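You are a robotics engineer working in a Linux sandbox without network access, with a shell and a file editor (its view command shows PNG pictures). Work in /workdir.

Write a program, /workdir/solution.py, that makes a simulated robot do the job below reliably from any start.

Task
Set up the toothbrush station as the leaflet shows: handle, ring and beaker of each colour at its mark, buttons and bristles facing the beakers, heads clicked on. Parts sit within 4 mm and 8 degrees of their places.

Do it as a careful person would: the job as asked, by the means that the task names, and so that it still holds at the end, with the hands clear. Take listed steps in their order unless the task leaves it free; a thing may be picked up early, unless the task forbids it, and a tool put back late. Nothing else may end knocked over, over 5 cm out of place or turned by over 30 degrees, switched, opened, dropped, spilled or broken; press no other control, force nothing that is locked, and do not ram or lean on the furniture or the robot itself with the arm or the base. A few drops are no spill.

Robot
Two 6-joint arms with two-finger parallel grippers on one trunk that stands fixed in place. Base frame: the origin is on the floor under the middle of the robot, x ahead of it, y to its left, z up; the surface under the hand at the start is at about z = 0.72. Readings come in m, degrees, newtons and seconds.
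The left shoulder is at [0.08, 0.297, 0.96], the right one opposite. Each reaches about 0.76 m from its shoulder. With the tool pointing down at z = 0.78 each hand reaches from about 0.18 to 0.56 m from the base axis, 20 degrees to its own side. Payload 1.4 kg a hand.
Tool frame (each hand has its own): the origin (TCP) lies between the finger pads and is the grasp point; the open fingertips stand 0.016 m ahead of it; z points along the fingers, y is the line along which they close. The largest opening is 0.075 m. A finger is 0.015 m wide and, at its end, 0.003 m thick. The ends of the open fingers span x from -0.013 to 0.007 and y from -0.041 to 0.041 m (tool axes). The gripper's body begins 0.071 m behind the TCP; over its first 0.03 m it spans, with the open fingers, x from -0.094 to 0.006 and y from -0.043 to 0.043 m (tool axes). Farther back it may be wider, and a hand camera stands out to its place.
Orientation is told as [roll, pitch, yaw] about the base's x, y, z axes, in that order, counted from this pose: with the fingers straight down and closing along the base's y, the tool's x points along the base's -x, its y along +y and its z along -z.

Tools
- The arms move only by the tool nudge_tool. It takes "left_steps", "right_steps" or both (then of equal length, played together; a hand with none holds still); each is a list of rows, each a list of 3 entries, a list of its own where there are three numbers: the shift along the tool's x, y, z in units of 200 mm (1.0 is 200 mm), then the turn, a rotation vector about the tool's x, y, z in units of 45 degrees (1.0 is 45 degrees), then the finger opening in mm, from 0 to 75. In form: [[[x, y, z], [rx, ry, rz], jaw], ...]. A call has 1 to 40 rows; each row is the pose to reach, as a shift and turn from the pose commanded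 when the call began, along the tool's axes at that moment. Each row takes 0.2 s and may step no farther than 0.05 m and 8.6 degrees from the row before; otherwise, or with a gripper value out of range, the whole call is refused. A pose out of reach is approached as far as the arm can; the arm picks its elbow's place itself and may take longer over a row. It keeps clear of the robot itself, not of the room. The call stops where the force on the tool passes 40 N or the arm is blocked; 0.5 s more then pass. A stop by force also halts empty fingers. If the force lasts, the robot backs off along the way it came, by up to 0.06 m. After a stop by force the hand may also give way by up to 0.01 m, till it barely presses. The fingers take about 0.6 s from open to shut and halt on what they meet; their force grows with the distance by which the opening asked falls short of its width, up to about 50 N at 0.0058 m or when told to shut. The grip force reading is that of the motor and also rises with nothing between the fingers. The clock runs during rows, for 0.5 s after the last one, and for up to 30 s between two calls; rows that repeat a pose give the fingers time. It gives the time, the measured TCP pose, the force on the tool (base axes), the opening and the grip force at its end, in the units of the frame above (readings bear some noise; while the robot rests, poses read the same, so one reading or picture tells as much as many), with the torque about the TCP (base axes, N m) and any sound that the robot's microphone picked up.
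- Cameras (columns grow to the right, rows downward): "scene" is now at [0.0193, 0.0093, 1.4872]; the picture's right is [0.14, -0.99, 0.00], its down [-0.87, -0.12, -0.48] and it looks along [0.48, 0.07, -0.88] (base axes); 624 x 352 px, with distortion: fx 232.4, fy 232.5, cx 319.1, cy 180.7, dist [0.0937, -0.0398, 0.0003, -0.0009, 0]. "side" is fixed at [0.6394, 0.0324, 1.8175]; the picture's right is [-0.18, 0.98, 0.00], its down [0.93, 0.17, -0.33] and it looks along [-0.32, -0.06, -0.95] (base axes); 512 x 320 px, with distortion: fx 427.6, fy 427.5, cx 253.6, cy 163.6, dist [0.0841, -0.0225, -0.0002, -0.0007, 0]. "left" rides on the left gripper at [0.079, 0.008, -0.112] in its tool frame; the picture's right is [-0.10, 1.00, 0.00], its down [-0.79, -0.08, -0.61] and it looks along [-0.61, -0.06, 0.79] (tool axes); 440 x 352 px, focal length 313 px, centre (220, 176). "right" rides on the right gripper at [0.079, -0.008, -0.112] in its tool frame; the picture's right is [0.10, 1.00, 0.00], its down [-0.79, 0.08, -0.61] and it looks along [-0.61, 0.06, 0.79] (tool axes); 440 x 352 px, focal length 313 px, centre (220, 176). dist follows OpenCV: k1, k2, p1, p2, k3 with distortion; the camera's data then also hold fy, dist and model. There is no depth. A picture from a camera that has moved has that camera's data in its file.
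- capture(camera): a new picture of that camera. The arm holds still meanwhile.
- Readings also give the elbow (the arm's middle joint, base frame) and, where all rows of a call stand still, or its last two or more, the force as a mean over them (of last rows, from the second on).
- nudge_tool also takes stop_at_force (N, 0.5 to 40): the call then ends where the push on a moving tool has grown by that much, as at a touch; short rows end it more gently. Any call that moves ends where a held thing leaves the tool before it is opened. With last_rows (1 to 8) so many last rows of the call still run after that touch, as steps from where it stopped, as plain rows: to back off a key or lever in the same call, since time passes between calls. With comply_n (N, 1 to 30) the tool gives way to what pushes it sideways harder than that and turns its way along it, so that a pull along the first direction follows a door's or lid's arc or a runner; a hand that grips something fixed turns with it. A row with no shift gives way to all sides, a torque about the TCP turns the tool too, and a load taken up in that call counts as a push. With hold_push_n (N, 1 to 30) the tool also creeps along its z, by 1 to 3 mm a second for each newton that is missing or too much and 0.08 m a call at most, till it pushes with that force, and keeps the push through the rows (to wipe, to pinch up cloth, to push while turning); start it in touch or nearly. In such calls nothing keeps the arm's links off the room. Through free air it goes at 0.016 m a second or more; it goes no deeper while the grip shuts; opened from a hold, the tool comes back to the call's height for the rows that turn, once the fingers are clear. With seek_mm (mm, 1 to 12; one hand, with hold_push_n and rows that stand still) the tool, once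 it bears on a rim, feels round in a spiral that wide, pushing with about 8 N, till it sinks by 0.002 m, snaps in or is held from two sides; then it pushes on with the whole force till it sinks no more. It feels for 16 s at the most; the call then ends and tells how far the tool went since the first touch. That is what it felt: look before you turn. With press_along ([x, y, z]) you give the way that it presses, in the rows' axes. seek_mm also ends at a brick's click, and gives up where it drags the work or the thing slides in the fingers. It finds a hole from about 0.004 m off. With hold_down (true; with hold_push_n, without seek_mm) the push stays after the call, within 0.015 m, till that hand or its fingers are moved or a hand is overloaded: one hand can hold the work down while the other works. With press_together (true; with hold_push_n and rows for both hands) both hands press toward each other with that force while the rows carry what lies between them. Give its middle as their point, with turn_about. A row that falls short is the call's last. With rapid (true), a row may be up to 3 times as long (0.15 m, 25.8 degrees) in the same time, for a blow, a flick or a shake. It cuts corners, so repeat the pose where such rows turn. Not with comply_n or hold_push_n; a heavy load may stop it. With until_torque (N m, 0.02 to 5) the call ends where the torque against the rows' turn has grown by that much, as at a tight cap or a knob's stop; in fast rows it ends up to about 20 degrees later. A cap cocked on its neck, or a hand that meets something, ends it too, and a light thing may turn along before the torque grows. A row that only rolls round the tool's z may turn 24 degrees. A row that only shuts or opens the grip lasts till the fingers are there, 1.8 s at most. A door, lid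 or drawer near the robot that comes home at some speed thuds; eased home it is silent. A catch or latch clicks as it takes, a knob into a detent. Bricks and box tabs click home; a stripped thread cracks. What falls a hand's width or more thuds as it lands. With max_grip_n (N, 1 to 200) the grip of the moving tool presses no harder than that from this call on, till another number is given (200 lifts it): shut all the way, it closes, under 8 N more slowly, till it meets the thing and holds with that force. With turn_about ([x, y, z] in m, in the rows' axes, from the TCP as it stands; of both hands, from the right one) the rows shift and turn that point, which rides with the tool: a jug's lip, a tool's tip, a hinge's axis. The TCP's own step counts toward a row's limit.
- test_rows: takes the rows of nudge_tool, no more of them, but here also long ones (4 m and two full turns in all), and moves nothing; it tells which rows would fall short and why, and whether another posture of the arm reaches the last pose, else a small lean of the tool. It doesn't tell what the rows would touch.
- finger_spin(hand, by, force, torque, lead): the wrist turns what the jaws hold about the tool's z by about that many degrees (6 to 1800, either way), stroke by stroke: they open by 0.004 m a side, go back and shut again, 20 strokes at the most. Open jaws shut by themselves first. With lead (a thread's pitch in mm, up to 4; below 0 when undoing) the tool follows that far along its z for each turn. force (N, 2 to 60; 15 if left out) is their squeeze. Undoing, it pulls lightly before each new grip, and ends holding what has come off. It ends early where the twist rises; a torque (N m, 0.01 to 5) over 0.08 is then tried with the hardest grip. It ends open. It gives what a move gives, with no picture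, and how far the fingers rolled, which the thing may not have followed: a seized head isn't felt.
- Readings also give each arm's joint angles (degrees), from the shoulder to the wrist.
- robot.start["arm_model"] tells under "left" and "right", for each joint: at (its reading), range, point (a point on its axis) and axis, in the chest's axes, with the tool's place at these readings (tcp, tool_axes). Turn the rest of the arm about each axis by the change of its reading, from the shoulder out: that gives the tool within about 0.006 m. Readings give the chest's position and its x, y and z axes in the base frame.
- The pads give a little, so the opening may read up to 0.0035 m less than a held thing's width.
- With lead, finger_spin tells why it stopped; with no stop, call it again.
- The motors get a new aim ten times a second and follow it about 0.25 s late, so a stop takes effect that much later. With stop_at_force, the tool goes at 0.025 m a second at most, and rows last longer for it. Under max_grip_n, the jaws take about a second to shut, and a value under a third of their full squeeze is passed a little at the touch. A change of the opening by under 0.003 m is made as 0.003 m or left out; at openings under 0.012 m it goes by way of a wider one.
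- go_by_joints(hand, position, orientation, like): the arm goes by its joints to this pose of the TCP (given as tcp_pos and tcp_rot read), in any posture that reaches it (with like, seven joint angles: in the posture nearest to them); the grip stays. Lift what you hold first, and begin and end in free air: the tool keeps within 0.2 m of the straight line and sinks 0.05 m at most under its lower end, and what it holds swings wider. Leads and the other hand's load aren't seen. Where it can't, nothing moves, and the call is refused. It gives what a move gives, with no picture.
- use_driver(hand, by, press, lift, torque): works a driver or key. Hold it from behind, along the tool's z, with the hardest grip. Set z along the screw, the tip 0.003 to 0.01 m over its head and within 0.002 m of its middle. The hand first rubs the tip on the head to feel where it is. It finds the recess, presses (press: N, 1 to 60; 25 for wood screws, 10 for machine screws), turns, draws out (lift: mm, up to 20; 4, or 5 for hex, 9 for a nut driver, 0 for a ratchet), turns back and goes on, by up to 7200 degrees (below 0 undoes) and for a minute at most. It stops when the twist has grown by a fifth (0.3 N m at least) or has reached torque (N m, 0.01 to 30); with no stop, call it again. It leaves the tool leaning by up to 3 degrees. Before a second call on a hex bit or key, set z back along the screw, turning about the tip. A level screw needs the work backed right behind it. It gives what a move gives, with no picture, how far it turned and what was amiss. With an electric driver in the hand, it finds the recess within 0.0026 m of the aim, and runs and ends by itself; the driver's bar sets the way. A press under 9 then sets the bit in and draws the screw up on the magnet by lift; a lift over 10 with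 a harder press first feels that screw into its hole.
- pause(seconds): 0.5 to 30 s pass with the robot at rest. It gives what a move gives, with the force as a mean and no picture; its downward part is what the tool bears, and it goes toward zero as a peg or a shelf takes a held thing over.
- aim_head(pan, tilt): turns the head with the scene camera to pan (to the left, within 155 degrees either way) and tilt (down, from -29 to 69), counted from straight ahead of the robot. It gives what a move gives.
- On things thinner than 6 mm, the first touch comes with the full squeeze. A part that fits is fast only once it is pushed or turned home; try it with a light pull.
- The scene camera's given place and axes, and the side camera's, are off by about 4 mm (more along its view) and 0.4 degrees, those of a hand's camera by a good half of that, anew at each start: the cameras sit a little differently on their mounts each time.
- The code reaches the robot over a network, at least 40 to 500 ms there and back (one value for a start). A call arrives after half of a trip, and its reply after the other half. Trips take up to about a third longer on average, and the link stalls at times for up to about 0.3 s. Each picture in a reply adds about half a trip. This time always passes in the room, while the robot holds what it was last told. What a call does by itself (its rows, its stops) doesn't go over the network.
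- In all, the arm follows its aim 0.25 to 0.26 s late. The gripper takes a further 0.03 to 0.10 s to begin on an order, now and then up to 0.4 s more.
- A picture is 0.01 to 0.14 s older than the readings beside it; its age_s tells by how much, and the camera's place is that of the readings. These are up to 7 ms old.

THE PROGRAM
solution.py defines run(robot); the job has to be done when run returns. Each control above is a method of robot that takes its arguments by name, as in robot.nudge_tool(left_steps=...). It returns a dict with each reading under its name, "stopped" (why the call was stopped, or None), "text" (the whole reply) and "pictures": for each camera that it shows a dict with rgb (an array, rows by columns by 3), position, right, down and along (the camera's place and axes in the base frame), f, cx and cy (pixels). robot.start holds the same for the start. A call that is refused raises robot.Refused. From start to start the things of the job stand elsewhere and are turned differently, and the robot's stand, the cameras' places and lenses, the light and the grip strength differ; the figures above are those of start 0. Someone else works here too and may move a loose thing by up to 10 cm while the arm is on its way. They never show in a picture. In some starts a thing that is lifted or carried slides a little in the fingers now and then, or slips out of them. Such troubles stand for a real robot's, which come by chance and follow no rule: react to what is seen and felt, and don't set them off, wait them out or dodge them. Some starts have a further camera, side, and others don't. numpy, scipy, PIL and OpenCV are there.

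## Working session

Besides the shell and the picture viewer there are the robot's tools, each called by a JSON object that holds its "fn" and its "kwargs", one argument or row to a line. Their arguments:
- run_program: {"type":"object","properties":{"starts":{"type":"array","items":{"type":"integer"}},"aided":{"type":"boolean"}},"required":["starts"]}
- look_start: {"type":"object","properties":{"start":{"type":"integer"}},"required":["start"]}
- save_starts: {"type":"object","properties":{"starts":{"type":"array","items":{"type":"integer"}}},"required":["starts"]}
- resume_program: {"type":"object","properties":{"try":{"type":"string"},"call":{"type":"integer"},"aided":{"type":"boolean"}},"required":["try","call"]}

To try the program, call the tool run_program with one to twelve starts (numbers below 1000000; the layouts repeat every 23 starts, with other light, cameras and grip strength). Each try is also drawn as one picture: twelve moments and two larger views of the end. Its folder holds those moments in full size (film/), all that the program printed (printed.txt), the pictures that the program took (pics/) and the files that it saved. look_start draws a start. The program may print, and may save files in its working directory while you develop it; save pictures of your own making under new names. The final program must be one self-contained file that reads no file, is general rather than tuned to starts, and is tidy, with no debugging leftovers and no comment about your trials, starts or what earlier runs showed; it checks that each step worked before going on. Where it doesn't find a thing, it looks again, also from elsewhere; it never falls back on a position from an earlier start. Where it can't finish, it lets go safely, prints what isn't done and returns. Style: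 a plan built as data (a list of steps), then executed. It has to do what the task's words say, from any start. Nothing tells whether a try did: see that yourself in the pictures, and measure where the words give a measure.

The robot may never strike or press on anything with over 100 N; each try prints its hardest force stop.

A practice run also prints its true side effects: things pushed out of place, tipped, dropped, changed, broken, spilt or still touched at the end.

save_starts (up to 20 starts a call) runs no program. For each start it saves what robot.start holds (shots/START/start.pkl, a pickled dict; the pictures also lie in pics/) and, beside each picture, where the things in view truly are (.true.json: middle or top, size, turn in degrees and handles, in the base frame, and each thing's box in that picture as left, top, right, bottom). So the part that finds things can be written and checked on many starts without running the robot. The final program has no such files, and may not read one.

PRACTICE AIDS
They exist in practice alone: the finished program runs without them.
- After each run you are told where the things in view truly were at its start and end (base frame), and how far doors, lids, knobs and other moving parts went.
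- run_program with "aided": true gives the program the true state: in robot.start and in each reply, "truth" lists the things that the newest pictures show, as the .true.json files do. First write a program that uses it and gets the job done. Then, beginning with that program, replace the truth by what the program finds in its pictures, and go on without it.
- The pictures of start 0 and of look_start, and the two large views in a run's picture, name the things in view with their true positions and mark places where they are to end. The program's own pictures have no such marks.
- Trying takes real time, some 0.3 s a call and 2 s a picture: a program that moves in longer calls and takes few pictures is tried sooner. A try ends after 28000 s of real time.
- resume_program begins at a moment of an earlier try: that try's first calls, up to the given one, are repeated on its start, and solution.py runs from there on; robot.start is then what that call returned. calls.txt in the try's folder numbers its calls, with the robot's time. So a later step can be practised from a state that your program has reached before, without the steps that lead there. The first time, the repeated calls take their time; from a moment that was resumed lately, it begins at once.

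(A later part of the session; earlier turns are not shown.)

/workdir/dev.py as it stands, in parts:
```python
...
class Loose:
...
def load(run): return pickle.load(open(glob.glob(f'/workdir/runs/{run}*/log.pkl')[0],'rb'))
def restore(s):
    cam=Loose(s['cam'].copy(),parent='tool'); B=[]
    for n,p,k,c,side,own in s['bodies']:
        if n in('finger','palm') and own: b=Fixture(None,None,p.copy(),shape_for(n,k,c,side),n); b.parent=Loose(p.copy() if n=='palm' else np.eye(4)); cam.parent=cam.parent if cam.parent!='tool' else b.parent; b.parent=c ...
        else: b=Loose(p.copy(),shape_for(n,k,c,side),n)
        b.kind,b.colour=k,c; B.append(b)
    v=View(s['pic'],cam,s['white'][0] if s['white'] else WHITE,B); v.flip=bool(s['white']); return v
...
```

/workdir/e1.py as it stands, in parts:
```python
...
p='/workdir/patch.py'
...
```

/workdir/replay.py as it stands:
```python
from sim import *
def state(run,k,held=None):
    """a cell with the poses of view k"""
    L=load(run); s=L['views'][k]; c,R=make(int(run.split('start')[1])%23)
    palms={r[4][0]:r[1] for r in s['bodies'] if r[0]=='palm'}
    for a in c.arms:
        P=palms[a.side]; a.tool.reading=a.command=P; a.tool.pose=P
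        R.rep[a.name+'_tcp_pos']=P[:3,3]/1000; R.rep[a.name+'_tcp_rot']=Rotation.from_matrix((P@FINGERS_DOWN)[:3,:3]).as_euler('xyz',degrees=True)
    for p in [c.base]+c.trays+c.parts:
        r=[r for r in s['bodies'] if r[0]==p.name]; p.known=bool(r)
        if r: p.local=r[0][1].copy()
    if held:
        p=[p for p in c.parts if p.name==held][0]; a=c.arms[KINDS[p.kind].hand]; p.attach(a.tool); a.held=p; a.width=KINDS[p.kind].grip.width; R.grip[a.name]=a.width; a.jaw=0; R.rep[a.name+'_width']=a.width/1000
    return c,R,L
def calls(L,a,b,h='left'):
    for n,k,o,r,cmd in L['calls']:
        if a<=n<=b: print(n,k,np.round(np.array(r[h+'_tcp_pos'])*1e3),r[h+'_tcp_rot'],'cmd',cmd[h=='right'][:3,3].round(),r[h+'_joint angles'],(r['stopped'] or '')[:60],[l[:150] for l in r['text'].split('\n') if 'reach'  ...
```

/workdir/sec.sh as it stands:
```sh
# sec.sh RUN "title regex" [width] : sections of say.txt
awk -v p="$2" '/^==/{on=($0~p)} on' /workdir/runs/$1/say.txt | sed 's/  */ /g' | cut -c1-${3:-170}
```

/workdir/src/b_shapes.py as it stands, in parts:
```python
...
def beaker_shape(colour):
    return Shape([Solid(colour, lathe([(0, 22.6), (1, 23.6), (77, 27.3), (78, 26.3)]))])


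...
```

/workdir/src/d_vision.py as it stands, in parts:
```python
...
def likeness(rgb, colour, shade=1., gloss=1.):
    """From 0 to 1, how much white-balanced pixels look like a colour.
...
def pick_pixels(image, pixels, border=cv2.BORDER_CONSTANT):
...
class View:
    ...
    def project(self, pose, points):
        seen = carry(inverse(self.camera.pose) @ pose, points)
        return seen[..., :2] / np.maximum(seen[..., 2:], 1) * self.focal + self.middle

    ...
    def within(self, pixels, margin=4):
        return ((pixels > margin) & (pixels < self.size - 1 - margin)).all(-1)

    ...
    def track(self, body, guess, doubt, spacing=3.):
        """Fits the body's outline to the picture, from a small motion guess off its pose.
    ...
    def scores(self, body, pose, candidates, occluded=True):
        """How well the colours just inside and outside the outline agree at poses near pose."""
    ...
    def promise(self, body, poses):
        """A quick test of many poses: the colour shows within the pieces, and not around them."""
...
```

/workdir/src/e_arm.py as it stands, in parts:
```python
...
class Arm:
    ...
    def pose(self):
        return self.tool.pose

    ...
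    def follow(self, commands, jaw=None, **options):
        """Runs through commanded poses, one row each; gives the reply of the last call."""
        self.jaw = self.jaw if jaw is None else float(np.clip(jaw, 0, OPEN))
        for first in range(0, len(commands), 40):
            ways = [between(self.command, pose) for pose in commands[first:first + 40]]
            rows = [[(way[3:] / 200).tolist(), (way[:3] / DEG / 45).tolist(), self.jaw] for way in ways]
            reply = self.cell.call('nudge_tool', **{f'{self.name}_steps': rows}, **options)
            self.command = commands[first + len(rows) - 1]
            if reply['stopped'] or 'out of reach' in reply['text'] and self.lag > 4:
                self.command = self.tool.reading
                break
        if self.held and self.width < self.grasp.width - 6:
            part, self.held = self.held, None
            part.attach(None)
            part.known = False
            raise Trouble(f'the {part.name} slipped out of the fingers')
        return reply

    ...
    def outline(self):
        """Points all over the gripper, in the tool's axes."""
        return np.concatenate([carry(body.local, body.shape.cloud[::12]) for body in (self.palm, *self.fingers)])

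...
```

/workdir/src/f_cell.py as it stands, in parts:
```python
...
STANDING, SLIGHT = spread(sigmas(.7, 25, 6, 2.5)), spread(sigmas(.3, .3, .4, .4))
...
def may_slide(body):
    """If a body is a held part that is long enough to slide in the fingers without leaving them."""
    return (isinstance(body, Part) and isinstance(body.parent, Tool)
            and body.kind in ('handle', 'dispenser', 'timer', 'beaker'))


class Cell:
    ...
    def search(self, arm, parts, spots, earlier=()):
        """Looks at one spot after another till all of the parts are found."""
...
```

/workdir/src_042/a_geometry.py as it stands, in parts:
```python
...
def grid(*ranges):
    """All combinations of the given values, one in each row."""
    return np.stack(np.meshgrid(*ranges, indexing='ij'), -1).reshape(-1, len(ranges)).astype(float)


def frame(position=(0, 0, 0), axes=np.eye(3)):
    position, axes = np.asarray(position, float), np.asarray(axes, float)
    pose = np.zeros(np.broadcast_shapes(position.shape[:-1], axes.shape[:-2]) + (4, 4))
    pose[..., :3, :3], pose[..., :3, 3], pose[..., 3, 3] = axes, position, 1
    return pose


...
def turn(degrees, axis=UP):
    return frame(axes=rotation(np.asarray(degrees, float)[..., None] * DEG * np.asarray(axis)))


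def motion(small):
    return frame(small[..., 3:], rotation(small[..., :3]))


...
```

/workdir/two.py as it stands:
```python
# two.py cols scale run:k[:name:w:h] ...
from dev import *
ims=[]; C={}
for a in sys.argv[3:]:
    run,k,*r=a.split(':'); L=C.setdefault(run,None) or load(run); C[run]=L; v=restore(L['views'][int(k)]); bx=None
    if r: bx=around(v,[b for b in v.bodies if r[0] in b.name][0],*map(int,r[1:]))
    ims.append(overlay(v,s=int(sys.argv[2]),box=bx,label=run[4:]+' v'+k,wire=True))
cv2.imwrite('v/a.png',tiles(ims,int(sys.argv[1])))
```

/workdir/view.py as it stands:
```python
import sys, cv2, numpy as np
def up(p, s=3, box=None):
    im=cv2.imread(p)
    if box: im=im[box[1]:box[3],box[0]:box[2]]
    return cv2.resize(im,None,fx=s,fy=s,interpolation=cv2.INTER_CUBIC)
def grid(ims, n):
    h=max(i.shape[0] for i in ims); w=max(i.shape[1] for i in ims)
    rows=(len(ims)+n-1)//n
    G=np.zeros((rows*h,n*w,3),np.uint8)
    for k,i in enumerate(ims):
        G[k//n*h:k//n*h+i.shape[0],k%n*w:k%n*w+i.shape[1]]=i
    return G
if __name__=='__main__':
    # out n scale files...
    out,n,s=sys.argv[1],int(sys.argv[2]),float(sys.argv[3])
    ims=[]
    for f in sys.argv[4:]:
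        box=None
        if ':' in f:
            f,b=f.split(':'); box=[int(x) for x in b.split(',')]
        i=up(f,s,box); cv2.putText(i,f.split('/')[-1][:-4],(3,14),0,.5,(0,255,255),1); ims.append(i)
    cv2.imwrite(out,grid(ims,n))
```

{"fn": "run_program", "kwargs": {
  "starts": [455,478,441,447,450,457],
  "aided": true
}}

```text
start 455: the program ran to its end; ended at 1896 s after 780 calls; force stops 0; side effects: none; picture: runs/043_start455/film.png
truly, at the start (base frame, m): toothbrush station base middle [0.438, -0.055, 0.737], turned -90.0 degrees; blue brush handle middle [0.47, 0.234, 0.796], turned -90.0 degrees; blue marker ring middle [0.225, 0.268, 0.724], turned -156.0 degrees; pink brush handle middle [0.47, 0.358, 0.796], turned -90.0 degrees; pink marker ring middle [0.335, 0.19, 0.729], turned 117.0 degrees; green brush handle middle [0.47, 0.172, 0.796], turned -90.0 degrees; green marker ring middle [0.25, 0.322, 0.729], turned -126.0 degrees; yellow brush handle middle [0.47, 0.296, 0.796], turned -90.0 degrees; yellow marker ring middle [0.262, 0.231, 0.729], turned 93.0 degrees; blue rinsing beaker middle [0.385, -0.42, 0.764], turned -90.0 degrees; pink rinsing beaker middle [0.29, -0.31, 0.764], turned -90.0 degrees; green rinsing beaker middle [0.385, -0.31, 0.764], turned -90.0 degrees; yellow rinsing beaker middle [0.29, -0.42, 0.764], turned -90.0 degrees; mint toothpaste dispenser middle [0.478, -0.44, 0.779], turned -90.0 degrees; sand timer middle [0.478, -0.365, 0.766], turned -90.0 degrees; orange toothpaste dispenser middle [0.478, -0.29, 0.779], turned -90.0 degrees
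truly, at the end (base frame, m): toothbrush station base middle [0.405, -0.042, 0.737], turned -89.0 degrees; blue brush handle middle [0.444, 0.069, 0.801], turned -90.0 degrees; blue marker ring middle [0.444, 0.069, 0.85], turned -4.0 degrees; pink brush handle middle [0.445, -0.004, 0.801], turned -90.0 degrees; pink marker ring middle [0.445, -0.005, 0.85], turned 151.0 degrees; green brush handle middle [0.446, -0.079, 0.801], turned -89.0 degrees; green marker ring middle [0.445, -0.079, 0.85], turned -76.0 degrees; yellow brush handle middle [0.446, -0.153, 0.801], turned -90.0 degrees; yellow marker ring middle [0.446, -0.153, 0.85], turned 149.0 degrees; blue rinsing beaker middle [0.377, 0.07, 0.769], turned -108.0 degrees; pink rinsing beaker middle [0.377, -0.004, 0.769], turned -11.0 degrees; green rinsing beaker middle [0.379, -0.079, 0.769], turned -144.0 degrees; yellow rinsing beaker middle [0.379, -0.152, 0.769], turned -108.0 degrees; mint toothpaste dispenser middle [0.445, 0.033, 0.784], turned -94.0 degrees; sand timer middle [0.446, -0.041, 0.771], turned -36.0 degrees; orange toothpaste dispenser middle [0.446, -0.115, 0.784], turned -55.0 degrees
real 2654s cpu 138s

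start 478: the program ran to its end; ended at 1962 s after 813 calls; force stops 0; side effects: none; picture: runs/043_start478/film.png
truly, at the start (base frame, m): toothbrush station base middle [0.438, -0.055, 0.737], turned -90.0 degrees; blue brush handle middle [0.47, 0.234, 0.796], turned -90.0 degrees; blue marker ring middle [0.225, 0.268, 0.724], turned -156.0 degrees; pink brush handle middle [0.47, 0.358, 0.796], turned -90.0 degrees; pink marker ring middle [0.335, 0.19, 0.729], turned 117.0 degrees; green brush handle middle [0.47, 0.172, 0.796], turned -90.0 degrees; green marker ring middle [0.25, 0.322, 0.729], turned -126.0 degrees; yellow brush handle middle [0.47, 0.296, 0.796], turned -90.0 degrees; yellow marker ring middle [0.262, 0.231, 0.729], turned 93.0 degrees; blue rinsing beaker middle [0.385, -0.42, 0.764], turned -90.0 degrees; pink rinsing beaker middle [0.29, -0.31, 0.764], turned -90.0 degrees; green rinsing beaker middle [0.385, -0.31, 0.764], turned -90.0 degrees; yellow rinsing beaker middle [0.29, -0.42, 0.764], turned -90.0 degrees; mint toothpaste dispenser middle [0.478, -0.44, 0.779], turned -90.0 degrees; sand timer middle [0.478, -0.365, 0.766], turned -90.0 degrees; orange toothpaste dispenser middle [0.478, -0.29, 0.779], turned -90.0 degrees
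truly, at the end (base frame, m): toothbrush station base middle [0.383, -0.049, 0.737], turned -90.0 degrees; blue brush handle middle [0.421, 0.062, 0.801], turned -90.0 degrees; pink brush handle middle [0.422, -0.012, 0.801], turned -89.0 degrees; pink marker ring middle [0.422, -0.012, 0.85], turned 162.0 degrees; green brush handle middle [0.423, -0.086, 0.801], turned -90.0 degrees; green marker ring middle [0.423, -0.085, 0.85], turned -65.0 degrees; yellow brush handle middle [0.423, -0.16, 0.801], turned -90.0 degrees; yellow marker ring middle [0.423, -0.161, 0.85], turned 153.0 degrees; blue rinsing beaker middle [0.355, 0.061, 0.769], turned -76.0 degrees; pink rinsing beaker middle [0.355, -0.012, 0.769], turned -2.0 degrees; green rinsing beaker middle [0.356, -0.086, 0.769], turned -125.0 degrees; yellow rinsing beaker middle [0.357, -0.16, 0.769], turned -114.0 degrees; mint toothpaste dispenser middle [0.423, 0.026, 0.784], turned -100.0 degrees; sand timer middle [0.423, -0.048, 0.771], turned -139.0 degrees; orange toothpaste dispenser middle [0.423, -0.123, 0.784], turned -57.0 degrees; brush head middle [0.421, -0.16, 0.889], turned -89.0 degrees
real 2629s cpu 144s

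start 441: the program ran to its end; ended at 1978 s after 937 calls; force stops 0; side effects: none; picture: runs/043_start441/film.png
truly, at the start (base frame, m): toothbrush station base middle [0.41, -0.101, 0.737], turned -139.0 degrees; blue brush handle middle [0.52, 0.184, 0.796], turned -90.0 degrees; blue marker ring middle [0.312, 0.245, 0.729], turned -132.0 degrees; pink brush handle middle [0.52, 0.308, 0.796], turned -90.0 degrees; pink marker ring middle [0.32, 0.125, 0.729], turned -172.0 degrees; green brush handle middle [0.52, 0.122, 0.796], turned -90.0 degrees; green marker ring middle [0.316, 0.309, 0.729], turned -55.0 degrees; yellow brush handle middle [0.52, 0.246, 0.796], turned -90.0 degrees; yellow marker ring middle [0.358, 0.158, 0.729], turned -54.0 degrees; blue rinsing beaker middle [0.435, -0.47, 0.764], turned -90.0 degrees; pink rinsing beaker middle [0.34, -0.36, 0.764], turned -90.0 degrees; green rinsing beaker middle [0.435, -0.36, 0.764], turned -90.0 degrees; yellow rinsing beaker middle [0.34, -0.47, 0.764], turned -90.0 degrees; mint toothpaste dispenser middle [0.528, -0.49, 0.779], turned -90.0 degrees; sand timer middle [0.528, -0.415, 0.766], turned -90.0 degrees; orange toothpaste dispenser middle [0.528, -0.34, 0.779], turned -90.0 degrees
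truly, at the end (base frame, m): toothbrush station base middle [0.35, -0.08, 0.737], turned -90.0 degrees; blue brush handle middle [0.389, 0.032, 0.801], turned -90.0 degrees; blue marker ring middle [0.39, 0.032, 0.85], turned -104.0 degrees; pink brush handle middle [0.39, -0.042, 0.801], turned -90.0 degrees; pink marker ring middle [0.39, -0.043, 0.85], turned -161.0 degrees; green brush handle middle [0.39, -0.116, 0.801], turned -90.0 degrees; green marker ring middle [0.39, -0.116, 0.85], turned -14.0 degrees; yellow brush handle middle [0.392, -0.19, 0.801], turned -90.0 degrees; yellow marker ring middle [0.392, -0.191, 0.85], turned -98.0 degrees; blue rinsing beaker middle [0.322, 0.032, 0.769], turned -131.0 degrees; pink rinsing beaker middle [0.322, -0.042, 0.769], turned 11.0 degrees; green rinsing beaker middle [0.324, -0.117, 0.769], turned -47.0 degrees; yellow rinsing beaker middle [0.338, -0.466, 0.75], turned -47.0 degrees; mint toothpaste dispenser middle [0.391, -0.005, 0.784], turned -100.0 degrees; sand timer middle [0.391, -0.079, 0.771], turned -88.0 degrees; orange toothpaste dispenser middle [0.391, -0.153, 0.784], turned -67.0 degrees
Not done: set in the yellow beaker (the yellow beaker is not to be seen)
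real 2803s cpu 166s

start 447: the program ran to its end; ended at 1790 s after 770 calls; force stops 0; side effects: none; picture: runs/043_start447/film.png
truly, at the start (base frame, m): toothbrush station base middle [0.438, 0.1, 0.737], turned -80.0 degrees; blue brush handle middle [0.52, 0.384, 0.796], turned -90.0 degrees; blue marker ring middle [0.328, 0.454, 0.729], turned -70.0 degrees; pink brush handle middle [0.52, 0.508, 0.796], turned -90.0 degrees; pink marker ring middle [0.297, 0.357, 0.729], turned 162.0 degrees; green brush handle middle [0.52, 0.322, 0.796], turned -90.0 degrees; green marker ring middle [0.313, 0.521, 0.729], turned -14.0 degrees; yellow brush handle middle [0.52, 0.446, 0.796], turned -90.0 degrees; yellow marker ring middle [0.382, 0.431, 0.729], turned -158.0 degrees; blue rinsing beaker middle [0.435, -0.27, 0.764], turned -90.0 degrees; pink rinsing beaker middle [0.34, -0.16, 0.764], turned -90.0 degrees; green rinsing beaker middle [0.435, -0.16, 0.764], turned -90.0 degrees; yellow rinsing beaker middle [0.34, -0.27, 0.764], turned -90.0 degrees; mint toothpaste dispenser middle [0.528, -0.29, 0.779], turned -90.0 degrees; sand timer middle [0.528, -0.215, 0.766], turned -90.0 degrees; orange toothpaste dispenser middle [0.528, -0.14, 0.779], turned -90.0 degrees
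truly, at the end (base frame, m): toothbrush station base middle [0.438, 0.1, 0.737], turned -80.0 degrees; blue brush handle middle [0.458, 0.217, 0.801], turned -80.0 degrees; blue marker ring middle [0.458, 0.217, 0.85], turned -45.0 degrees; pink brush handle middle [0.471, 0.143, 0.801], turned -80.0 degrees; pink marker ring middle [0.471, 0.143, 0.85], turned 166.0 degrees; green brush handle middle [0.483, 0.07, 0.801], turned -80.0 degrees; green marker ring middle [0.483, 0.071, 0.85], turned -107.0 degrees; yellow brush handle middle [0.496, -0.002, 0.801], turned -80.0 degrees; yellow marker ring middle [0.496, -0.002, 0.85], turned -150.0 degrees; blue rinsing beaker middle [0.392, 0.206, 0.769], turned -88.0 degrees; pink rinsing beaker middle [0.405, 0.131, 0.769], turned -24.0 degrees; green rinsing beaker middle [0.416, 0.06, 0.769], turned -65.0 degrees; yellow rinsing beaker middle [0.429, -0.014, 0.769], turned -105.0 degrees; mint toothpaste dispenser middle [0.465, 0.181, 0.784], turned -89.0 degrees; sand timer middle [0.478, 0.107, 0.771], turned -132.0 degrees; orange toothpaste dispenser middle [0.49, 0.035, 0.784], turned -56.0 degrees
real 2558s cpu 122s

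start 450: the program ran to its end; ended at 1673 s after 758 calls; force stops 0; side effects: none; picture: runs/043_start450/film.png
truly, at the start (base frame, m): toothbrush station base middle [0.549, -0.005, 0.737], turned -91.0 degrees; blue brush handle middle [0.57, 0.284, 0.796], turned -90.0 degrees; blue marker ring middle [0.431, 0.372, 0.729], turned -99.0 degrees; pink brush handle middle [0.57, 0.408, 0.796], turned -90.0 degrees; pink marker ring middle [0.39, 0.222, 0.729], turned -90.0 degrees; green brush handle middle [0.57, 0.222, 0.796], turned -90.0 degrees; green marker ring middle [0.428, 0.421, 0.729], turned 66.0 degrees; yellow brush handle middle [0.57, 0.346, 0.796], turned -90.0 degrees; yellow marker ring middle [0.437, 0.241, 0.729], turned -43.0 degrees; blue rinsing beaker middle [0.485, -0.37, 0.764], turned -90.0 degrees; pink rinsing beaker middle [0.39, -0.26, 0.764], turned -90.0 degrees; green rinsing beaker middle [0.485, -0.26, 0.764], turned -90.0 degrees; yellow rinsing beaker middle [0.39, -0.37, 0.764], turned -90.0 degrees; mint toothpaste dispenser middle [0.578, -0.39, 0.779], turned -90.0 degrees; sand timer middle [0.578, -0.315, 0.766], turned -90.0 degrees; orange toothpaste dispenser middle [0.578, -0.24, 0.779], turned -90.0 degrees
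truly, at the end (base frame, m): toothbrush station base middle [0.438, -0.001, 0.737], turned -93.0 degrees; blue brush handle middle [0.484, 0.108, 0.801], turned -93.0 degrees; blue marker ring middle [0.484, 0.108, 0.85], turned -68.0 degrees; pink brush handle middle [0.479, 0.034, 0.801], turned -93.0 degrees; pink marker ring middle [0.479, 0.034, 0.85], turned -88.0 degrees; green brush handle middle [0.475, -0.04, 0.801], turned -93.0 degrees; green marker ring middle [0.475, -0.041, 0.85], turned 101.0 degrees; yellow brush handle middle [0.471, -0.114, 0.801], turned -94.0 degrees; yellow marker ring middle [0.471, -0.114, 0.85], turned -73.0 degrees; blue rinsing beaker middle [0.417, 0.111, 0.769], turned -112.0 degrees; pink rinsing beaker middle [0.413, 0.039, 0.769], turned 5.0 degrees; green rinsing beaker middle [0.408, -0.035, 0.769], turned -73.0 degrees; yellow rinsing beaker middle [0.404, -0.109, 0.769], turned -87.0 degrees; mint toothpaste dispenser middle [0.482, 0.071, 0.784], turned -101.0 degrees; sand timer middle [0.478, -0.003, 0.771], turned -142.0 degrees; orange toothpaste dispenser middle [0.473, -0.077, 0.784], turned -77.0 degrees
real 2457s cpu 126s

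start 457: the program ran to its end; ended at 1525 s after 710 calls; force stops 0; side effects: none; picture: runs/043_start457/film.png
truly, at the start (base frame, m): toothbrush station base middle [0.466, 0.01, 0.737], turned -97.0 degrees; blue brush handle middle [0.57, 0.284, 0.796], turned -90.0 degrees; blue marker ring middle [0.355, 0.36, 0.729], turned -81.0 degrees; pink brush handle middle [0.57, 0.408, 0.796], turned -90.0 degrees; pink marker ring middle [0.389, 0.239, 0.729], turned -111.0 degrees; green brush handle middle [0.57, 0.222, 0.796], turned -90.0 degrees; green marker ring middle [0.41, 0.375, 0.729], turned -76.0 degrees; yellow brush handle middle [0.57, 0.346, 0.796], turned -90.0 degrees; yellow marker ring middle [0.423, 0.3, 0.729], turned 156.0 degrees; blue rinsing beaker middle [0.485, -0.37, 0.764], turned -90.0 degrees; pink rinsing beaker middle [0.39, -0.26, 0.764], turned -90.0 degrees; green rinsing beaker middle [0.485, -0.26, 0.764], turned -90.0 degrees; yellow rinsing beaker middle [0.39, -0.37, 0.764], turned -90.0 degrees; mint toothpaste dispenser middle [0.578, -0.39, 0.779], turned -90.0 degrees; sand timer middle [0.578, -0.315, 0.766], turned -90.0 degrees; orange toothpaste dispenser middle [0.578, -0.24, 0.779], turned -90.0 degrees
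truly, at the end (base frame, m): toothbrush station base middle [0.466, 0.01, 0.737], turned -97.0 degrees; blue brush handle middle [0.52, 0.115, 0.801], turned -98.0 degrees; blue marker ring middle [0.52, 0.115, 0.85], turned -83.0 degrees; pink brush handle middle [0.51, 0.042, 0.801], turned -97.0 degrees; pink marker ring middle [0.51, 0.041, 0.85], turned -48.0 degrees; green brush handle middle [0.501, -0.032, 0.801], turned -98.0 degrees; green marker ring middle [0.502, -0.032, 0.85], turned -79.0 degrees; yellow brush handle middle [0.491, -0.105, 0.801], turned -97.0 degrees; yellow marker ring middle [0.492, -0.105, 0.85], turned 131.0 degrees; blue rinsing beaker middle [0.452, 0.124, 0.769], turned -111.0 degrees; pink rinsing beaker middle [0.444, 0.05, 0.769], turned -28.0 degrees; green rinsing beaker middle [0.432, -0.024, 0.769], turned -57.0 degrees; yellow rinsing beaker middle [0.425, -0.097, 0.769], turned -82.0 degrees; mint toothpaste dispenser middle [0.516, 0.078, 0.784], turned -112.0 degrees; sand timer middle [0.506, 0.005, 0.771], turned -143.0 degrees; orange toothpaste dispenser middle [0.497, -0.068, 0.784], turned -75.0 degrees
real 2075s cpu 113s
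```

```bash
cd /workdir; for d in runs/043*; do echo "$d: $(grep -E 'induced|slid |^!' $d/say.txt | sed 's/  */ /g; s/set in the [a-z]* [a-z]* //; s/\[.* \([-0-9.]*\) *\]/\1/; s/induced/I/; s/ in the fingers//' | tr '\n' '|' | cut -c1-900)"; done; sh sec.sh 043_start441 "yellow beaker [01]" 200 | grep -v vantage | head -20
```

```text
runs/043_start441:  I 32 False 23.5| slid blue handle -29.3| I 14 True 23.5| slid pink handle |! the pink handle slid #107| I 18 False 23.5| slid green handle -15.4| I 9 False 20.2| slid mint dispenser -8.9| slid mint dispenser 0.5| I 5 False 25.0|! the blue beaker is no longer where it was #612|! the fingers missed the blue beaker #626| I 18 False 52.699999999999996| slid blue beaker | I 15 True 51.8|! the pink beaker slid #683|! the yellow beaker is not to be seen #780|! the yellow beaker is not to be seen #806|! the yellow beaker is not to be seen #832|! the yellow beaker is not to be seen #858|! the yellow beaker is not to be seen #884|! the yellow beaker is not to be seen #910|! the yellow beaker is not to be seen #936|
runs/043_start447:  I 32 False 23.3| slid blue handle -31.4| I 14 True 23.7|! the pink handle slid #86| I 18 False 23.7| slid green handle -17.3| I 9 False 20.400000000000002| I 5 False 24.8| I 18 False 51.8| slid blue beaker -17.6| I 15 True 53.6|! the pink beaker slid #668|
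runs/043_start450:  I 32 False 23.5| slid blue handle -32.6| I 14 True 23.5| slid pink handle -15.4|! the pink handle slid #90| I 18 False 23.5| slid green handle -21.7| I 9 False 20.0| I 5 False 24.8|! the right hand fell short of its goal #582| I 18 False 51.6| slid blue beaker -18.3| I 15 True 52.400000000000006|! the pink beaker slid #662|
runs/043_start455:  I 32 False 23.3| slid blue handle -31.9| I 14 True 23.7|! the pink handle slid #107| I 18 False 23.7| slid green handle -18.2| I 9 False 20.400000000000002| I 5 False 24.8| I 18 False 51.8| slid blue beaker | I 15 True 52.5|! the pink beaker slid #689|
runs/043_start457:  I 32 False 23.5| slid blue handle -31.3| slid blue handle -1.2| I 14 True 23.5| slid pink handle -14.4|! the pink handle slid #82| I 18 False 23.5| slid green handle -17.1| I 9 False 20.299999999999997| I 5 False 25.0| I 18 False 51.7| slid blue beaker -18.6| I 15 True 53.5|! the pink beaker slid #617|
runs/043_start478:  I 32 False 23.7| slid blue handle -31.6| I 14 True 23.400000000000002|! the pink handle slid #105| I 18 False 23.400000000000002| slid green handle -20.4| I 9 False 19.8| slid mint dispenser -0.1| I 5 False 25.0| I 18 False 51.8| slid blue beaker -18.7| I 15 True 52.5|! the pink beaker slid #722|
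== set in the yellow beaker 0 1682s
 #756 v239 R: 
 #758 v240 R: 
 #760 v241 R: 
 #762 v242 R: 
 #764 v243 R: base n206 0.77 x0 d0.2
 #766 v244 R: 
 #768 v245 R: 
 #770 v246 R: base n294 0.81 x1 d1.1
 #772 v247 R: 
 #774 v248 R: 
 #776 v249 R: 
 #778 v250 R: 
 #780 v251 R: base n219 0.81 x3 d1.9
! set in the yellow beaker the yellow beaker is not to be seen #780
== set in the yellow beaker 1 1730s
 #782 v252 R: 
 #784 v253 R: 
 #786 v254 R: 
 #788 v255 R: 
```

```bash
cd /workdir && sh sec.sh 043_start441 "(blue|pink|green) beaker" 130 | grep -v -E "vantage|above|peck|push" | head -42; sh sec.sh 043_start450 "timer" 130 | head -22 | tail -12
```

```text
== set in the blue beaker 0 1352s
 #610 v192 R: base n109 0.61 x0/n109 0.61 x0 d0.3; right tray n198 0.95 x3 d1.2
 grasp 58 48 104.3937156633518 40.0
 #612 v193 R: blue beaker MISS n138 0.33 x2/n140 0.19 x1 d2.5
! set in the blue beaker the blue beaker is no longer where it was #612
== set in the blue beaker 1 1367s
 #614 v194 R: 
 found blue beaker [ 432.9 -470.9 725.7] -92 err [-2.1 -0.9 0.7]
 #616 v195 R: right tray n211 0.94 x1 d1.0
 grasp 58 48 132.0761065599627 10.0
 #618 v196 R: blue beaker n142 0.70 x1 d0.7
 #621 v197 R: blue beaker MISS n165 0.08 x3/n167 0.06 x1 d4.0
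 miss [-6.7 14.4 1.3] width 75.0 52.3
! set in the blue beaker the fingers missed the blue beaker #626
== set in the blue beaker 2 1398s
 #630 v198 R: 
 found blue beaker [ 420.5 -473.4 726.9] -95 err [-2.5 0.6 1.9]
 #632 v199 R: base n161 0.76 x1 d1.3; right tray n236 1.00 x3 d1.2
 grasp 58 48 134.63406980100672 10.0
 #634 v200 R: blue beaker n137 0.76 x2 d1.7
 #637 v201 R: blue beaker n201 0.68 x3/n201 0.69 x0 d1.5
 miss [-0.4 -0.1 0.3] width 51.5 52.3
 induced 18 False 52.699999999999996
 lifted lag 4.4
 #645 v202 L: base n361 0.95 x2 d1.5; blue handle n48 1.00 x0 d0.2; pink handle n45 0.98 x0 d0.1; green handle n41 1.00 x0 d0.2; b
 slid blue beaker [ -3.1 -3.3 0.3 1.3 -0.8 -16. ]
 #649 v203 R: base n130 0.88 x1 d0.7; blue handle n46 0.85 x3 d0.7; pink handle n108 0.91 x1 d0.3; blue beaker n184 0.40 x3/n198 0
 #650 v204 L: 
 #652 v205 L: base n271 0.93 x1 d1.0; blue handle n48 1.00 x0 d0.3; pink handle n16 0.83 x0 d0.1; blue beaker n52 0.50 x1/n52 0.88
 #654 v206 R: blue handle n66 0.91 x3 d1.0; pink handle n115 0.90 x0 d0.2; blue beaker n149 0.69 x0/n148 0.30 x5/n148 0.30 x5/n143
 #655 v207 L: base n285 0.91 x0 d0.1; blue handle n48 1.00 x0 d0.2; pink handle n12 1.00 x0 d0.1; blue beaker n52 0.98 x0 d0.2
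 #658 v208 R: blue handle n73 0.93 x0 d0.5; pink handle n23 0.96 x0 d0.2; blue beaker n153 0.61 x0/n152 0.30 x5/n152 0.30 x5/n147 
 #660 v209 L: base n220 0.92 x0 d0.3; green handle n17 1.00 x1 d0.3; blue beaker n46 0.87 x0 d0.3
 #667 v210 L: base n259 0.95 x0 d0.3; blue handle n38 1.00 x0 d0.2; blue beaker n36 0.92 x0 d0.9
 left [-1. 1.6 -0.2] rot [ 0.1 0.2 10.7]
== set in the pink beaker 0 1494s
 #669 v211 R: base n214 0.75 x0 d0.4; right tray n190 0.99 x3 d1.0
 grasp 58 40 142.64676634442893 -10.0
 #671 v212 R: base n224 0.79 x1 d0.9; pink beaker n140 0.84 x4 d1.1
 #674 v213 R: base n214 0.77 x0 d0.4; pink beaker n195 0.83 x1 d0.6
 miss [-1. 0.4 0.3] width 50.9 52.3
 induced 15 True 51.8
 #572 v173 L: base n402 0.93 x3 d1.5; blue handle n77 0.97 x1 d0.5; pink handle n42 0.95 x0 d0.2; green handle n63 0.30 x12/n65 0.
 #575 v174 R: blue handle n126 0.72 x2 d1.4; pink handle n114 0.96 x1 d0.2; green handle n105 0.96 x2 d0.9; yellow handle n56 0.86
 #576 v175 L: base n392 0.86 x0 d0.1; blue handle n77 0.94 x0 d0.2; pink handle n42 1.00 x0 d0.2; green handle n56 0.96 x0 d0.1; y
 vantage [-64 400 45 0] [-64 400 36 0] [-64 350 12 0]
 #578 v176 L: base n364 0.95 x1 d0.9; blue handle n57 0.91 x0 d0.1; pink handle n35 0.97 x0 d0.2; green handle n44 1.00 x0 d0.3; y
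! set in the sand timer the right hand fell short of its goal #582
== set in the sand timer 1 1289s
 vantage [-64 350 20 0] [-56 400 28 0] [-64 400 36 0]
 #584 v177 L: base n413 0.86 x2 d1.2; blue handle n73 0.89 x0 d0.1; pink handle n41 0.98 x0 d0.3; green handle n47 0.87 x0 d0.1; y
 #586 v178 R: blue handle n96 0.71 x5 d1.6; pink handle n111 0.92 x1 d0.2; green handle n100 0.91 x1 d0.4; yellow handle n62 0.97 
 #587 v179 L: base n395 0.85 x0 d0.1; blue handle n73 0.92 x0 d0.1; pink handle n41 1.00 x0 d0.2; green handle n57 0.96 x0 d0.1; y
 vantage [-64 400 45 0] [-64 400 36 0] [-56 400 28 0]
```

```bash
cd /workdir && rm -f v/a.png; python3 two.py 4 1 043_start441:192 043_start441:193 043_start441:195 043_start441:196 043_start441:197 043_start441:198 043_start441:199 043_start441:200; cat > t74.py <<'EOF'
from replay import *
L=load('043_start441'); calls(L,609,632,'right')
L=load('043_start450'); calls(L,577,583,'right'); calls(L,577,583,'left')
EOF
python3 t74.py | cut -c1-260 | sed 's/nudge_tool//; s/\[[-0-9., ]*0.0, [0-9., -]*\]  */ /'
```

```text
609  [ 291. -382.  933.] [-2.5, -8.0, -18.6] cmd [337. -79. 838.]  []
611  [ 395. -470.  811.] [1.1, -47.2, -4.1] cmd [ 291. -383.  934.]  []
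613  [ 361. -401.  927.] [-1.9, -9.2, -42.6] cmd [ 394. -472.  812.]  []
615  [ 315. -347.  931.] [-1.5, -9.3, -42.6] cmd [ 362. -401.  927.]  []
617  [ 401. -493.  805.] [2.4, -45.0, 36.7] cmd [ 315. -347.  933.]  []
619  [ 418. -480.  796.] [2.3, -46.3, 36.2] cmd [ 401. -495.  806.]  []
620  [ 440. -469.  791.] [0.6, -48.2, 38.1] cmd [ 418. -481.  795.]  []
622  [ 436. -468.  788.] [1.4, -47.3, 37.2] cmd [ 439. -470.  790.]  []
623  [ 440. -476.  788.] [-1.5, -47.2, 39.3] cmd [ 435. -469.  787.]  []
624  [ 422. -458.  781.] [7.4, -45.6, 32.4] cmd [ 438. -476.  787.]  []
625  [ 422. -458.  780.] [7.3, -45.5, 32.4] cmd [ 422. -460.  780.]  []
626  [ 380. -487.  786.] [6.8, -40.2, 33.1] cmd [ 422. -460.  780.]  []
627  [ 301. -463.  935.] [-9.6, 0.6, -1.8] cmd [ 396. -482.  809.]  []
628  [ 300. -462.  934.] [-9.6, 0.8, -1.9] cmd [ 309. -465.  961.]  []
629  [ 332. -372.  963.] [9.5, -6.2, -14.9] cmd [ 300. -462.  935.]  []
631  [ 261. -412.  967.] [-2.8, -6.2, -2.3] cmd [ 333. -373.  963.]  []
577  [418.  -0. 864.] [1.6, -62.3, -3.5] cmd [419.  -1. 864.]  []
579  [433.  -1. 870.] [0.5, -62.9, -3.0] cmd [419.  -1. 864.]  ['right hand out of reach, approached as far as the arm can: row 2 (row 2: the arm would meet the other arm; short by 0.019 m and 1.0 degrees)
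580  [434.  -1. 871.] [0.6, -62.9, -3.1] cmd [433.  -1. 870.]  ['right hand out of reach, approached as far as the arm can: row 1 (row 1: the arm would meet the other arm; short by 0.005 m and 0.0 degrees)
581  [434.  -1. 871.] [0.6, -62.9, -3.1] cmd [434.  -1. 871.]  []
582  [434.  -2. 881.]  cmd [434.  -1. 871.] [50.8, 25.7, 0.0, 115.4, -10.3, 135.5, 31.7]  []
583  [435.  -2. 881.]  cmd [434.  -2. 886.] [50.8, 25.7, 0.0, 115.4, -10.3, 135.5, 31.7]  []
577  [397. 153. 961.] [0.2, -16.4, -67.1] cmd [389. 168. 849.]  []
579  [397. 153. 961.] [0.2, -16.4, -67.1] cmd [399. 152. 961.]  ['right hand out of reach, approached as far as the arm can: row 2 (row 2: the arm would meet the other arm; short by 0.019 m and 1.0 degrees)'
580  [397. 153. 961.] [0.2, -16.4, -67.1] cmd [399. 152. 961.]  ['right hand out of reach, approached as far as the arm can: row 1 (row 1: the arm would meet the other arm; short by 0.005 m and 0.0 degrees)'
581  [ 328.  402. 1024.] [2.0, -23.2, 6.0] cmd [399. 152. 961.]  []
582  [ 328.  402. 1024.] [2.0, -23.2, 6.0] cmd [ 328.  403. 1028.]  []
583  [387. 169. 849.] [1.5, -40.9, -66.8] cmd [ 328.  403. 1028.]  []
```

View /workdir/v/a.png

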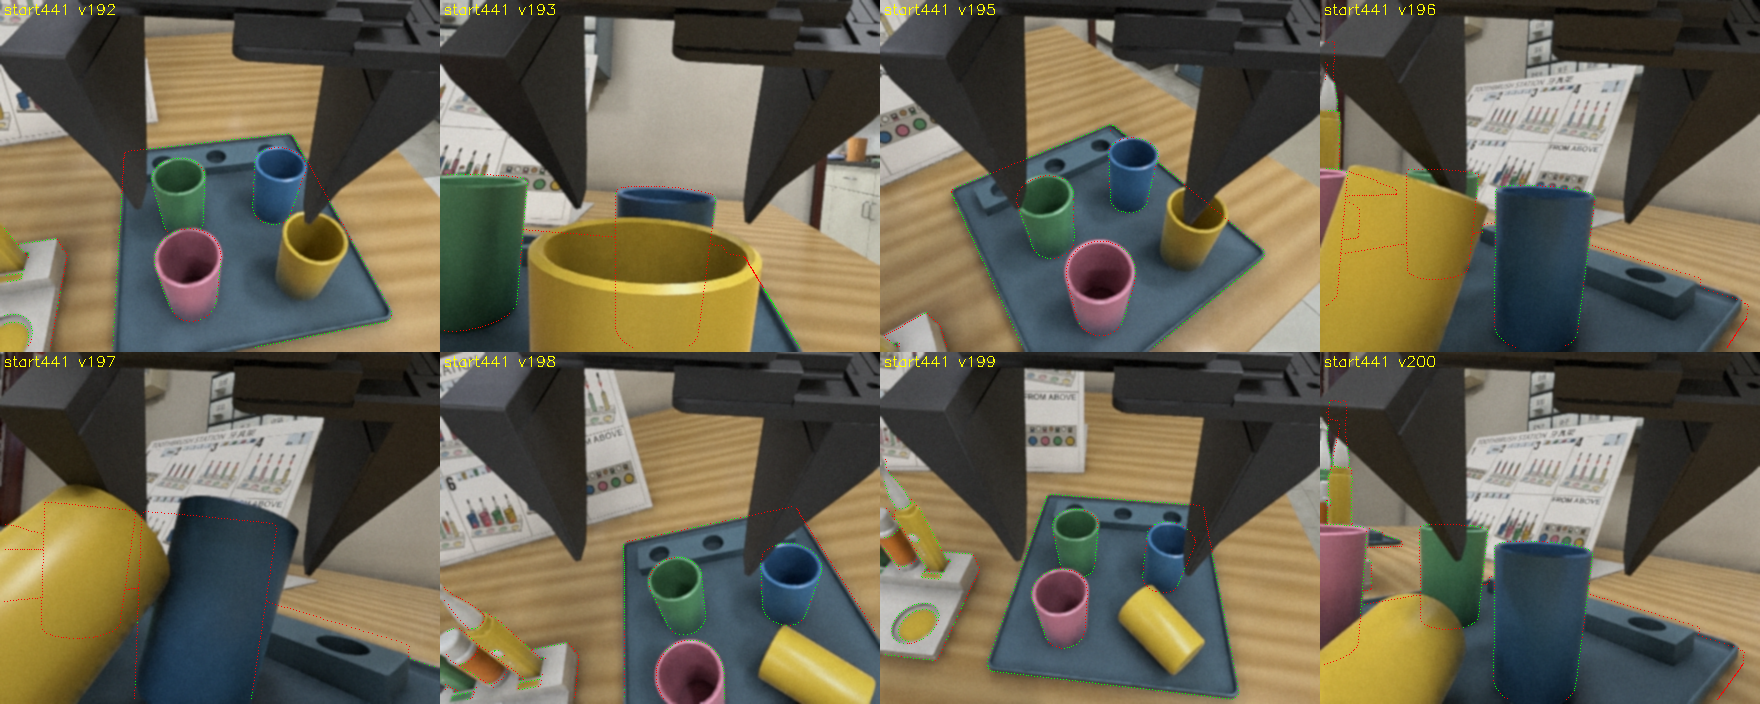

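```bash
cd /workdir && sh sec.sh 043_start441 "find the parts" 110 | grep -v vantage | tail -24; grep -n "gone" runs/043_start441/say.txt; cat > t75.py <<'EOF'
from replay import *
c,R,L=state('043_start441',192)
for k in (9,10,11,12,192,195):
    s=L['views'][k]; v=restore(s); b=Loose(frame((340,-470,725))@turn(-90),beaker_shape('yellow'))
    px=v.project(b.pose,b.shape.centre[None])
    if not v.within(px).all(): continue
    pts=v.project(b.pose,grid((-8,0,8),(-22,),(15,30,45,60))); col=pick_pixels(v.rgb,pts); hsv=cv2.cvtColor(np.float32(col)[None],cv2.COLOR_RGB2HSV)[0]
    f=v.track(b,v.search(b,STANDING),STANDING); p=b.pose@motion(f.small)
    print(k,s['white'],np.median(hsv,0),likeness(col,'yellow').mean(),'promise',v.promise(b,p[None]),'fit',f.count,round(f.share,2),'agree',v.scores(b,p,p[None]))
EOF
python3 t75.py
```

```text
 found yellow head [424.9 183.3 724.8] -90 
 #18 v6 L: base n172 0.94 x1 d2.1; blue handle n59 0.90 x0 d0.2; green handle n56 0.95 x0 d0.5; yellow handle 
 found blue ring [313.1 244.7 723.8] -90 err [ 1.1 -0.3 -1.2]
 found pink ring [320.6 124.2 723.6] -93 err [ 0.6 -0.8 -1.4]
 found green ring [317.7 308.8 723.7] -94 err [ 1.7 -0.2 -1.3]
 found yellow ring [359.2 156.9 723.8] -90 err [ 1.2 -1.1 -1.2]
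 #20 v7 L: base n111 0.95 x4 d2.1; left tray n205 0.99 x4 d5.5; blue handle n44 0.91 x1 d0.5; green handle n40
 #23 v8 R: 
 found mint dispenser [ 528.3 -493.2 723.9] -94 err [ 0.3 -3.2 -1.1]
 found orange dispenser [ 530. -341. 723.8] -85 err [ 2. -1. -1.2]
 found sand timer [ 525.6 -416.1 725.5] -83 err [-2.4 -1.1 0.5]
 found blue beaker [ 432.7 -470.6 726.9] -104 err [-2.3 -0.6 1.9]
 found green beaker [ 432.9 -361.1 726.7] -92 err [-2.1 -1.1 1.7]
 #25 v9 R: base n116 0.98 x3 d5.2; mint dispenser n49 0.96 x1 d1.3; orange dispenser n18 0.78 x0 d0.7; sand ti
 found pink beaker [ 336.5 -359.5 727.3] -95 err [-3.5 0.5 2.3]
 #27 v10 R: mint dispenser n84 0.90 x3 d2.0; orange dispenser n84 0.95 x2 d0.8; sand timer n48 0.81 x1 d0.7; b
 #29 v11 R: mint dispenser n63 0.90 x1 d1.1; orange dispenser n64 0.97 x1 d1.1; sand timer n13 1.00 x1 d0.7; b
 #31 v12 R: base n563 0.97 x0 d0.7; orange dispenser n57 0.88 x0 d0.4; blue beaker n78 0.81 x0 d0.4; pink beak
 #33 v13 R: orange dispenser n13 1.00 x2 d2.4; sand timer n12 0.75 x0 d0.6; blue beaker MISS n14 0.57 x0/n0 0.
 #35 v14 R: mint dispenser n67 0.91 x2 d1.2; orange dispenser n65 0.98 x2 d0.5; sand timer n42 0.93 x0 d0.2; b
 #37 v15 R: base n264 0.73 x1 d0.9; mint dispenser n34 0.82 x2 d1.3; orange dispenser n66 0.95 x1 d0.2; sand t
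 #39 v16 R: orange dispenser n33 0.97 x1 d1.5; blue beaker MISS n35 0.57 x0/n35 0.60 x1 d1.4; pink beaker n90 
 #41 v17 R: base n387 0.95 x2 d1.7; orange dispenser n40 0.75 x1 d0.6; sand timer MISS n21 0.48 x0/n21 0.48 x0
 #43 v18 R: right tray n219 0.92 x3 d4.2; mint dispenser n45 0.90 x0 d0.8; sand timer n29 0.72 x0 d0.2; blue b
9 [array([228.45, 229.1 , 218.16])] [45.07  0.65  0.56] 0.88850814 promise [0.43] fit 79 0.7 agree [-0.21]
11 [array([228.45, 229.1 , 218.16])] [45.44  0.58  0.72] 0.8560708 promise [0.39] fit 91 0.89 agree [0.23]
12 [array([228.45, 229.1 , 218.16])] [44.83  0.62  0.61] 0.97773314 promise [0.45] fit 65 0.23 agree [0.39]
192 [array([228.45, 229.1 , 218.16])] [44.62  0.6   0.64] 0.78993994 promise [0.51] fit 85 0.72 agree [0.06]
195 [array([228.45, 229.1 , 218.16])] [44.05  0.57  0.59] 0.7370291 promise [-0.18] fit 80 0.51 agree [-0.13]
```

```bash
cd /workdir && cat > t76.py <<'EOF'
from dev import *
for d in sorted(glob.glob('runs/043*')+glob.glob('runs/042*')+glob.glob('runs/037*')):
    run=d[5:]; L=load(run); LAYS=pickle.load(open('layouts.pkl','rb')); T=LAYS[int(run.split('start')[1])%23]['yellow rinsing beaker']
    Y=[];W=[];ag=[]
    for s in L['views']:
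        if not s['white'] or 'beaker' in s['note']: continue
        own=[r for r in s['bodies'] if r[0]=='palm' and r[5]][0]
        if own[4][0]!=-1 or s['cam'][1,3]>T['centre'][1]*1e3+250: continue
        v=restore(s); b=([b for b in v.bodies if b.name=='yellow beaker'] or [Loose(frame((T['centre'][0]*1e3,T['centre'][1]*1e3,725)),beaker_shape('yellow'))])[0]
        if not v.within(v.project(b.pose,b.shape.centre[None]),40).all(): continue
        f=v.track(b,np.zeros(6),STANDING)
        if f.count<50 or f.share<.6: continue
        p=b.pose@motion(f.small); P,N,S,px,o=v.outline(b,p); Y.append(pick_pixels(v.rgb,px-2.2*o)); ag.append(v.scores(b,p,p[None])[0])
        hsv=cv2.cvtColor(np.float32(v.rgb),cv2.COLOR_RGB2HSV); m=(abs(hsv[...,0]-35)<14)&(hsv[...,1]>.27)&(hsv[...,2]>.3); W.append(v.rgb[m][::50])
    if not Y: print(run,'-'); continue
    h=lambda X:cv2.cvtColor(np.float32(np.concatenate(X))[None],cv2.COLOR_RGB2HSV)[0]
    y,w=h(Y),h(W); q=lambda x,k:' '.join(f'{a:.0f}' for a in np.quantile(x,[.15,.5,.85])*k)
    print(run[:3],run[-3:],'Y h',q(y[:,0],1),'s',q(y[:,1],100),'v',q(y[:,2],100),'| wood h',q(w[:,0],1),'s',q(w[:,1],100),'| agree',q(ag,100))
EOF
python3 t76.py
```

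```text
037 302 Y h 44 47 54 s 26 52 65 v 35 54 91 | wood h 34 36 38 s 41 45 51 | agree 1 18 41
037 303 Y h 44 47 55 s 26 50 61 v 26 72 99 | wood h 34 36 38 s 40 44 49 | agree -15 20 35
037 304 Y h 42 47 55 s 19 43 68 v 30 53 94 | wood h 36 37 40 s 38 45 50 | agree -26 -26 -26
037 306 Y h 43 48 52 s 20 43 60 v 31 57 105 | wood h 35 37 38 s 41 46 50 | agree -12 -10 -8
037 307 Y h 45 49 55 s 26 48 63 v 46 85 109 | wood h 36 37 38 s 40 44 49 | agree 1 9 16
037 308 Y h 46 48 54 s 27 50 67 v 44 74 109 | wood h 36 37 38 s 39 44 50 | agree -2 12 35
037 310 Y h 47 48 57 s 20 52 64 v 48 108 125 | wood h 35 37 38 s 42 46 51 | agree 13 13 13
037 315 Y h 44 47 53 s 22 43 61 v 35 63 100 | wood h 35 36 37 s 41 44 49 | agree -14 -6 2
037 316 Y h 45 47 53 s 28 52 64 v 35 61 93 | wood h 35 37 38 s 40 44 49 | agree 4 15 21
037 317 Y h 45 47 114 s 9 42 60 v 27 57 101 | wood h 34 36 38 s 37 43 48 | agree -17 -17 -17
037 319 Y h 41 47 55 s 19 44 66 v 27 53 93 | wood h 35 37 38 s 39 44 49 | agree -25 -19 2
037 320 Y h 42 47 56 s 17 39 60 v 35 63 100 | wood h 35 36 38 s 41 45 49 | agree -26 -26 -26
042 400 Y h 44 47 51 s 26 52 71 v 42 68 102 | wood h 34 36 37 s 40 44 50 | agree 2 19 36
042 403 Y h 43 47 55 s 23 45 61 v 38 70 103 | wood h 35 36 38 s 41 44 49 | agree -11 -11 -11
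042 404 Y h 45 47 53 s 24 45 60 v 37 64 105 | wood h 35 37 38 s 43 46 50 | agree -1 -1 -1
042 409 Y h 45 49 61 s 21 50 59 v 33 88 109 | wood h 35 36 38 s 39 43 49 | agree 18 18 18
042 414 Y h 45 48 55 s 20 49 60 v 39 90 112 | wood h 34 36 38 s 39 44 49 | agree -8 10 26
042 415 Y h 44 47 53 s 23 55 69 v 40 73 109 | wood h 34 36 38 s 41 45 51 | agree 4 8 29
042 416 Y h 45 47 61 s 12 50 61 v 35 92 115 | wood h 34 36 38 s 40 44 50 | agree 7 35 38
042 420 Y h 44 49 55 s 22 41 59 v 31 59 110 | wood h 36 37 39 s 40 44 49 | agree -14 -14 -14
042 424 Y h 45 48 55 s 22 46 62 v 39 71 104 | wood h 35 37 38 s 40 44 50 | agree -4 -1 2
042 428 Y h 46 48 56 s 23 49 62 v 39 92 108 | wood h 35 37 38 s 42 46 51 | agree 13 19 25
042 429 Y h 45 47 51 s 30 49 60 v 42 72 111 | wood h 35 37 39 s 41 45 49 | agree 10 10 10
042_start432 -
043 441 Y h 45 48 57 s 25 48 60 v 29 71 93 | wood h 36 37 38 s 39 43 48 | agree -20 19 34
043 447 Y h 44 47 54 s 25 48 63 v 40 79 105 | wood h 35 36 38 s 41 44 49 | agree 0 8 15
043 450 Y h 43 49 52 s 23 43 57 v 40 68 109 | wood h 36 37 37 s 41 45 49 | agree -11 -11 -11
043_start455 -
043 457 Y h 43 47 55 s 17 45 62 v 30 58 99 | wood h 34 36 38 s 42 45 50 | agree -6 -4 -1
043 478 Y h 45 49 61 s 21 45 59 v 31 79 105 | wood h 35 37 39 s 38 43 48 | agree 4 4 4
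```

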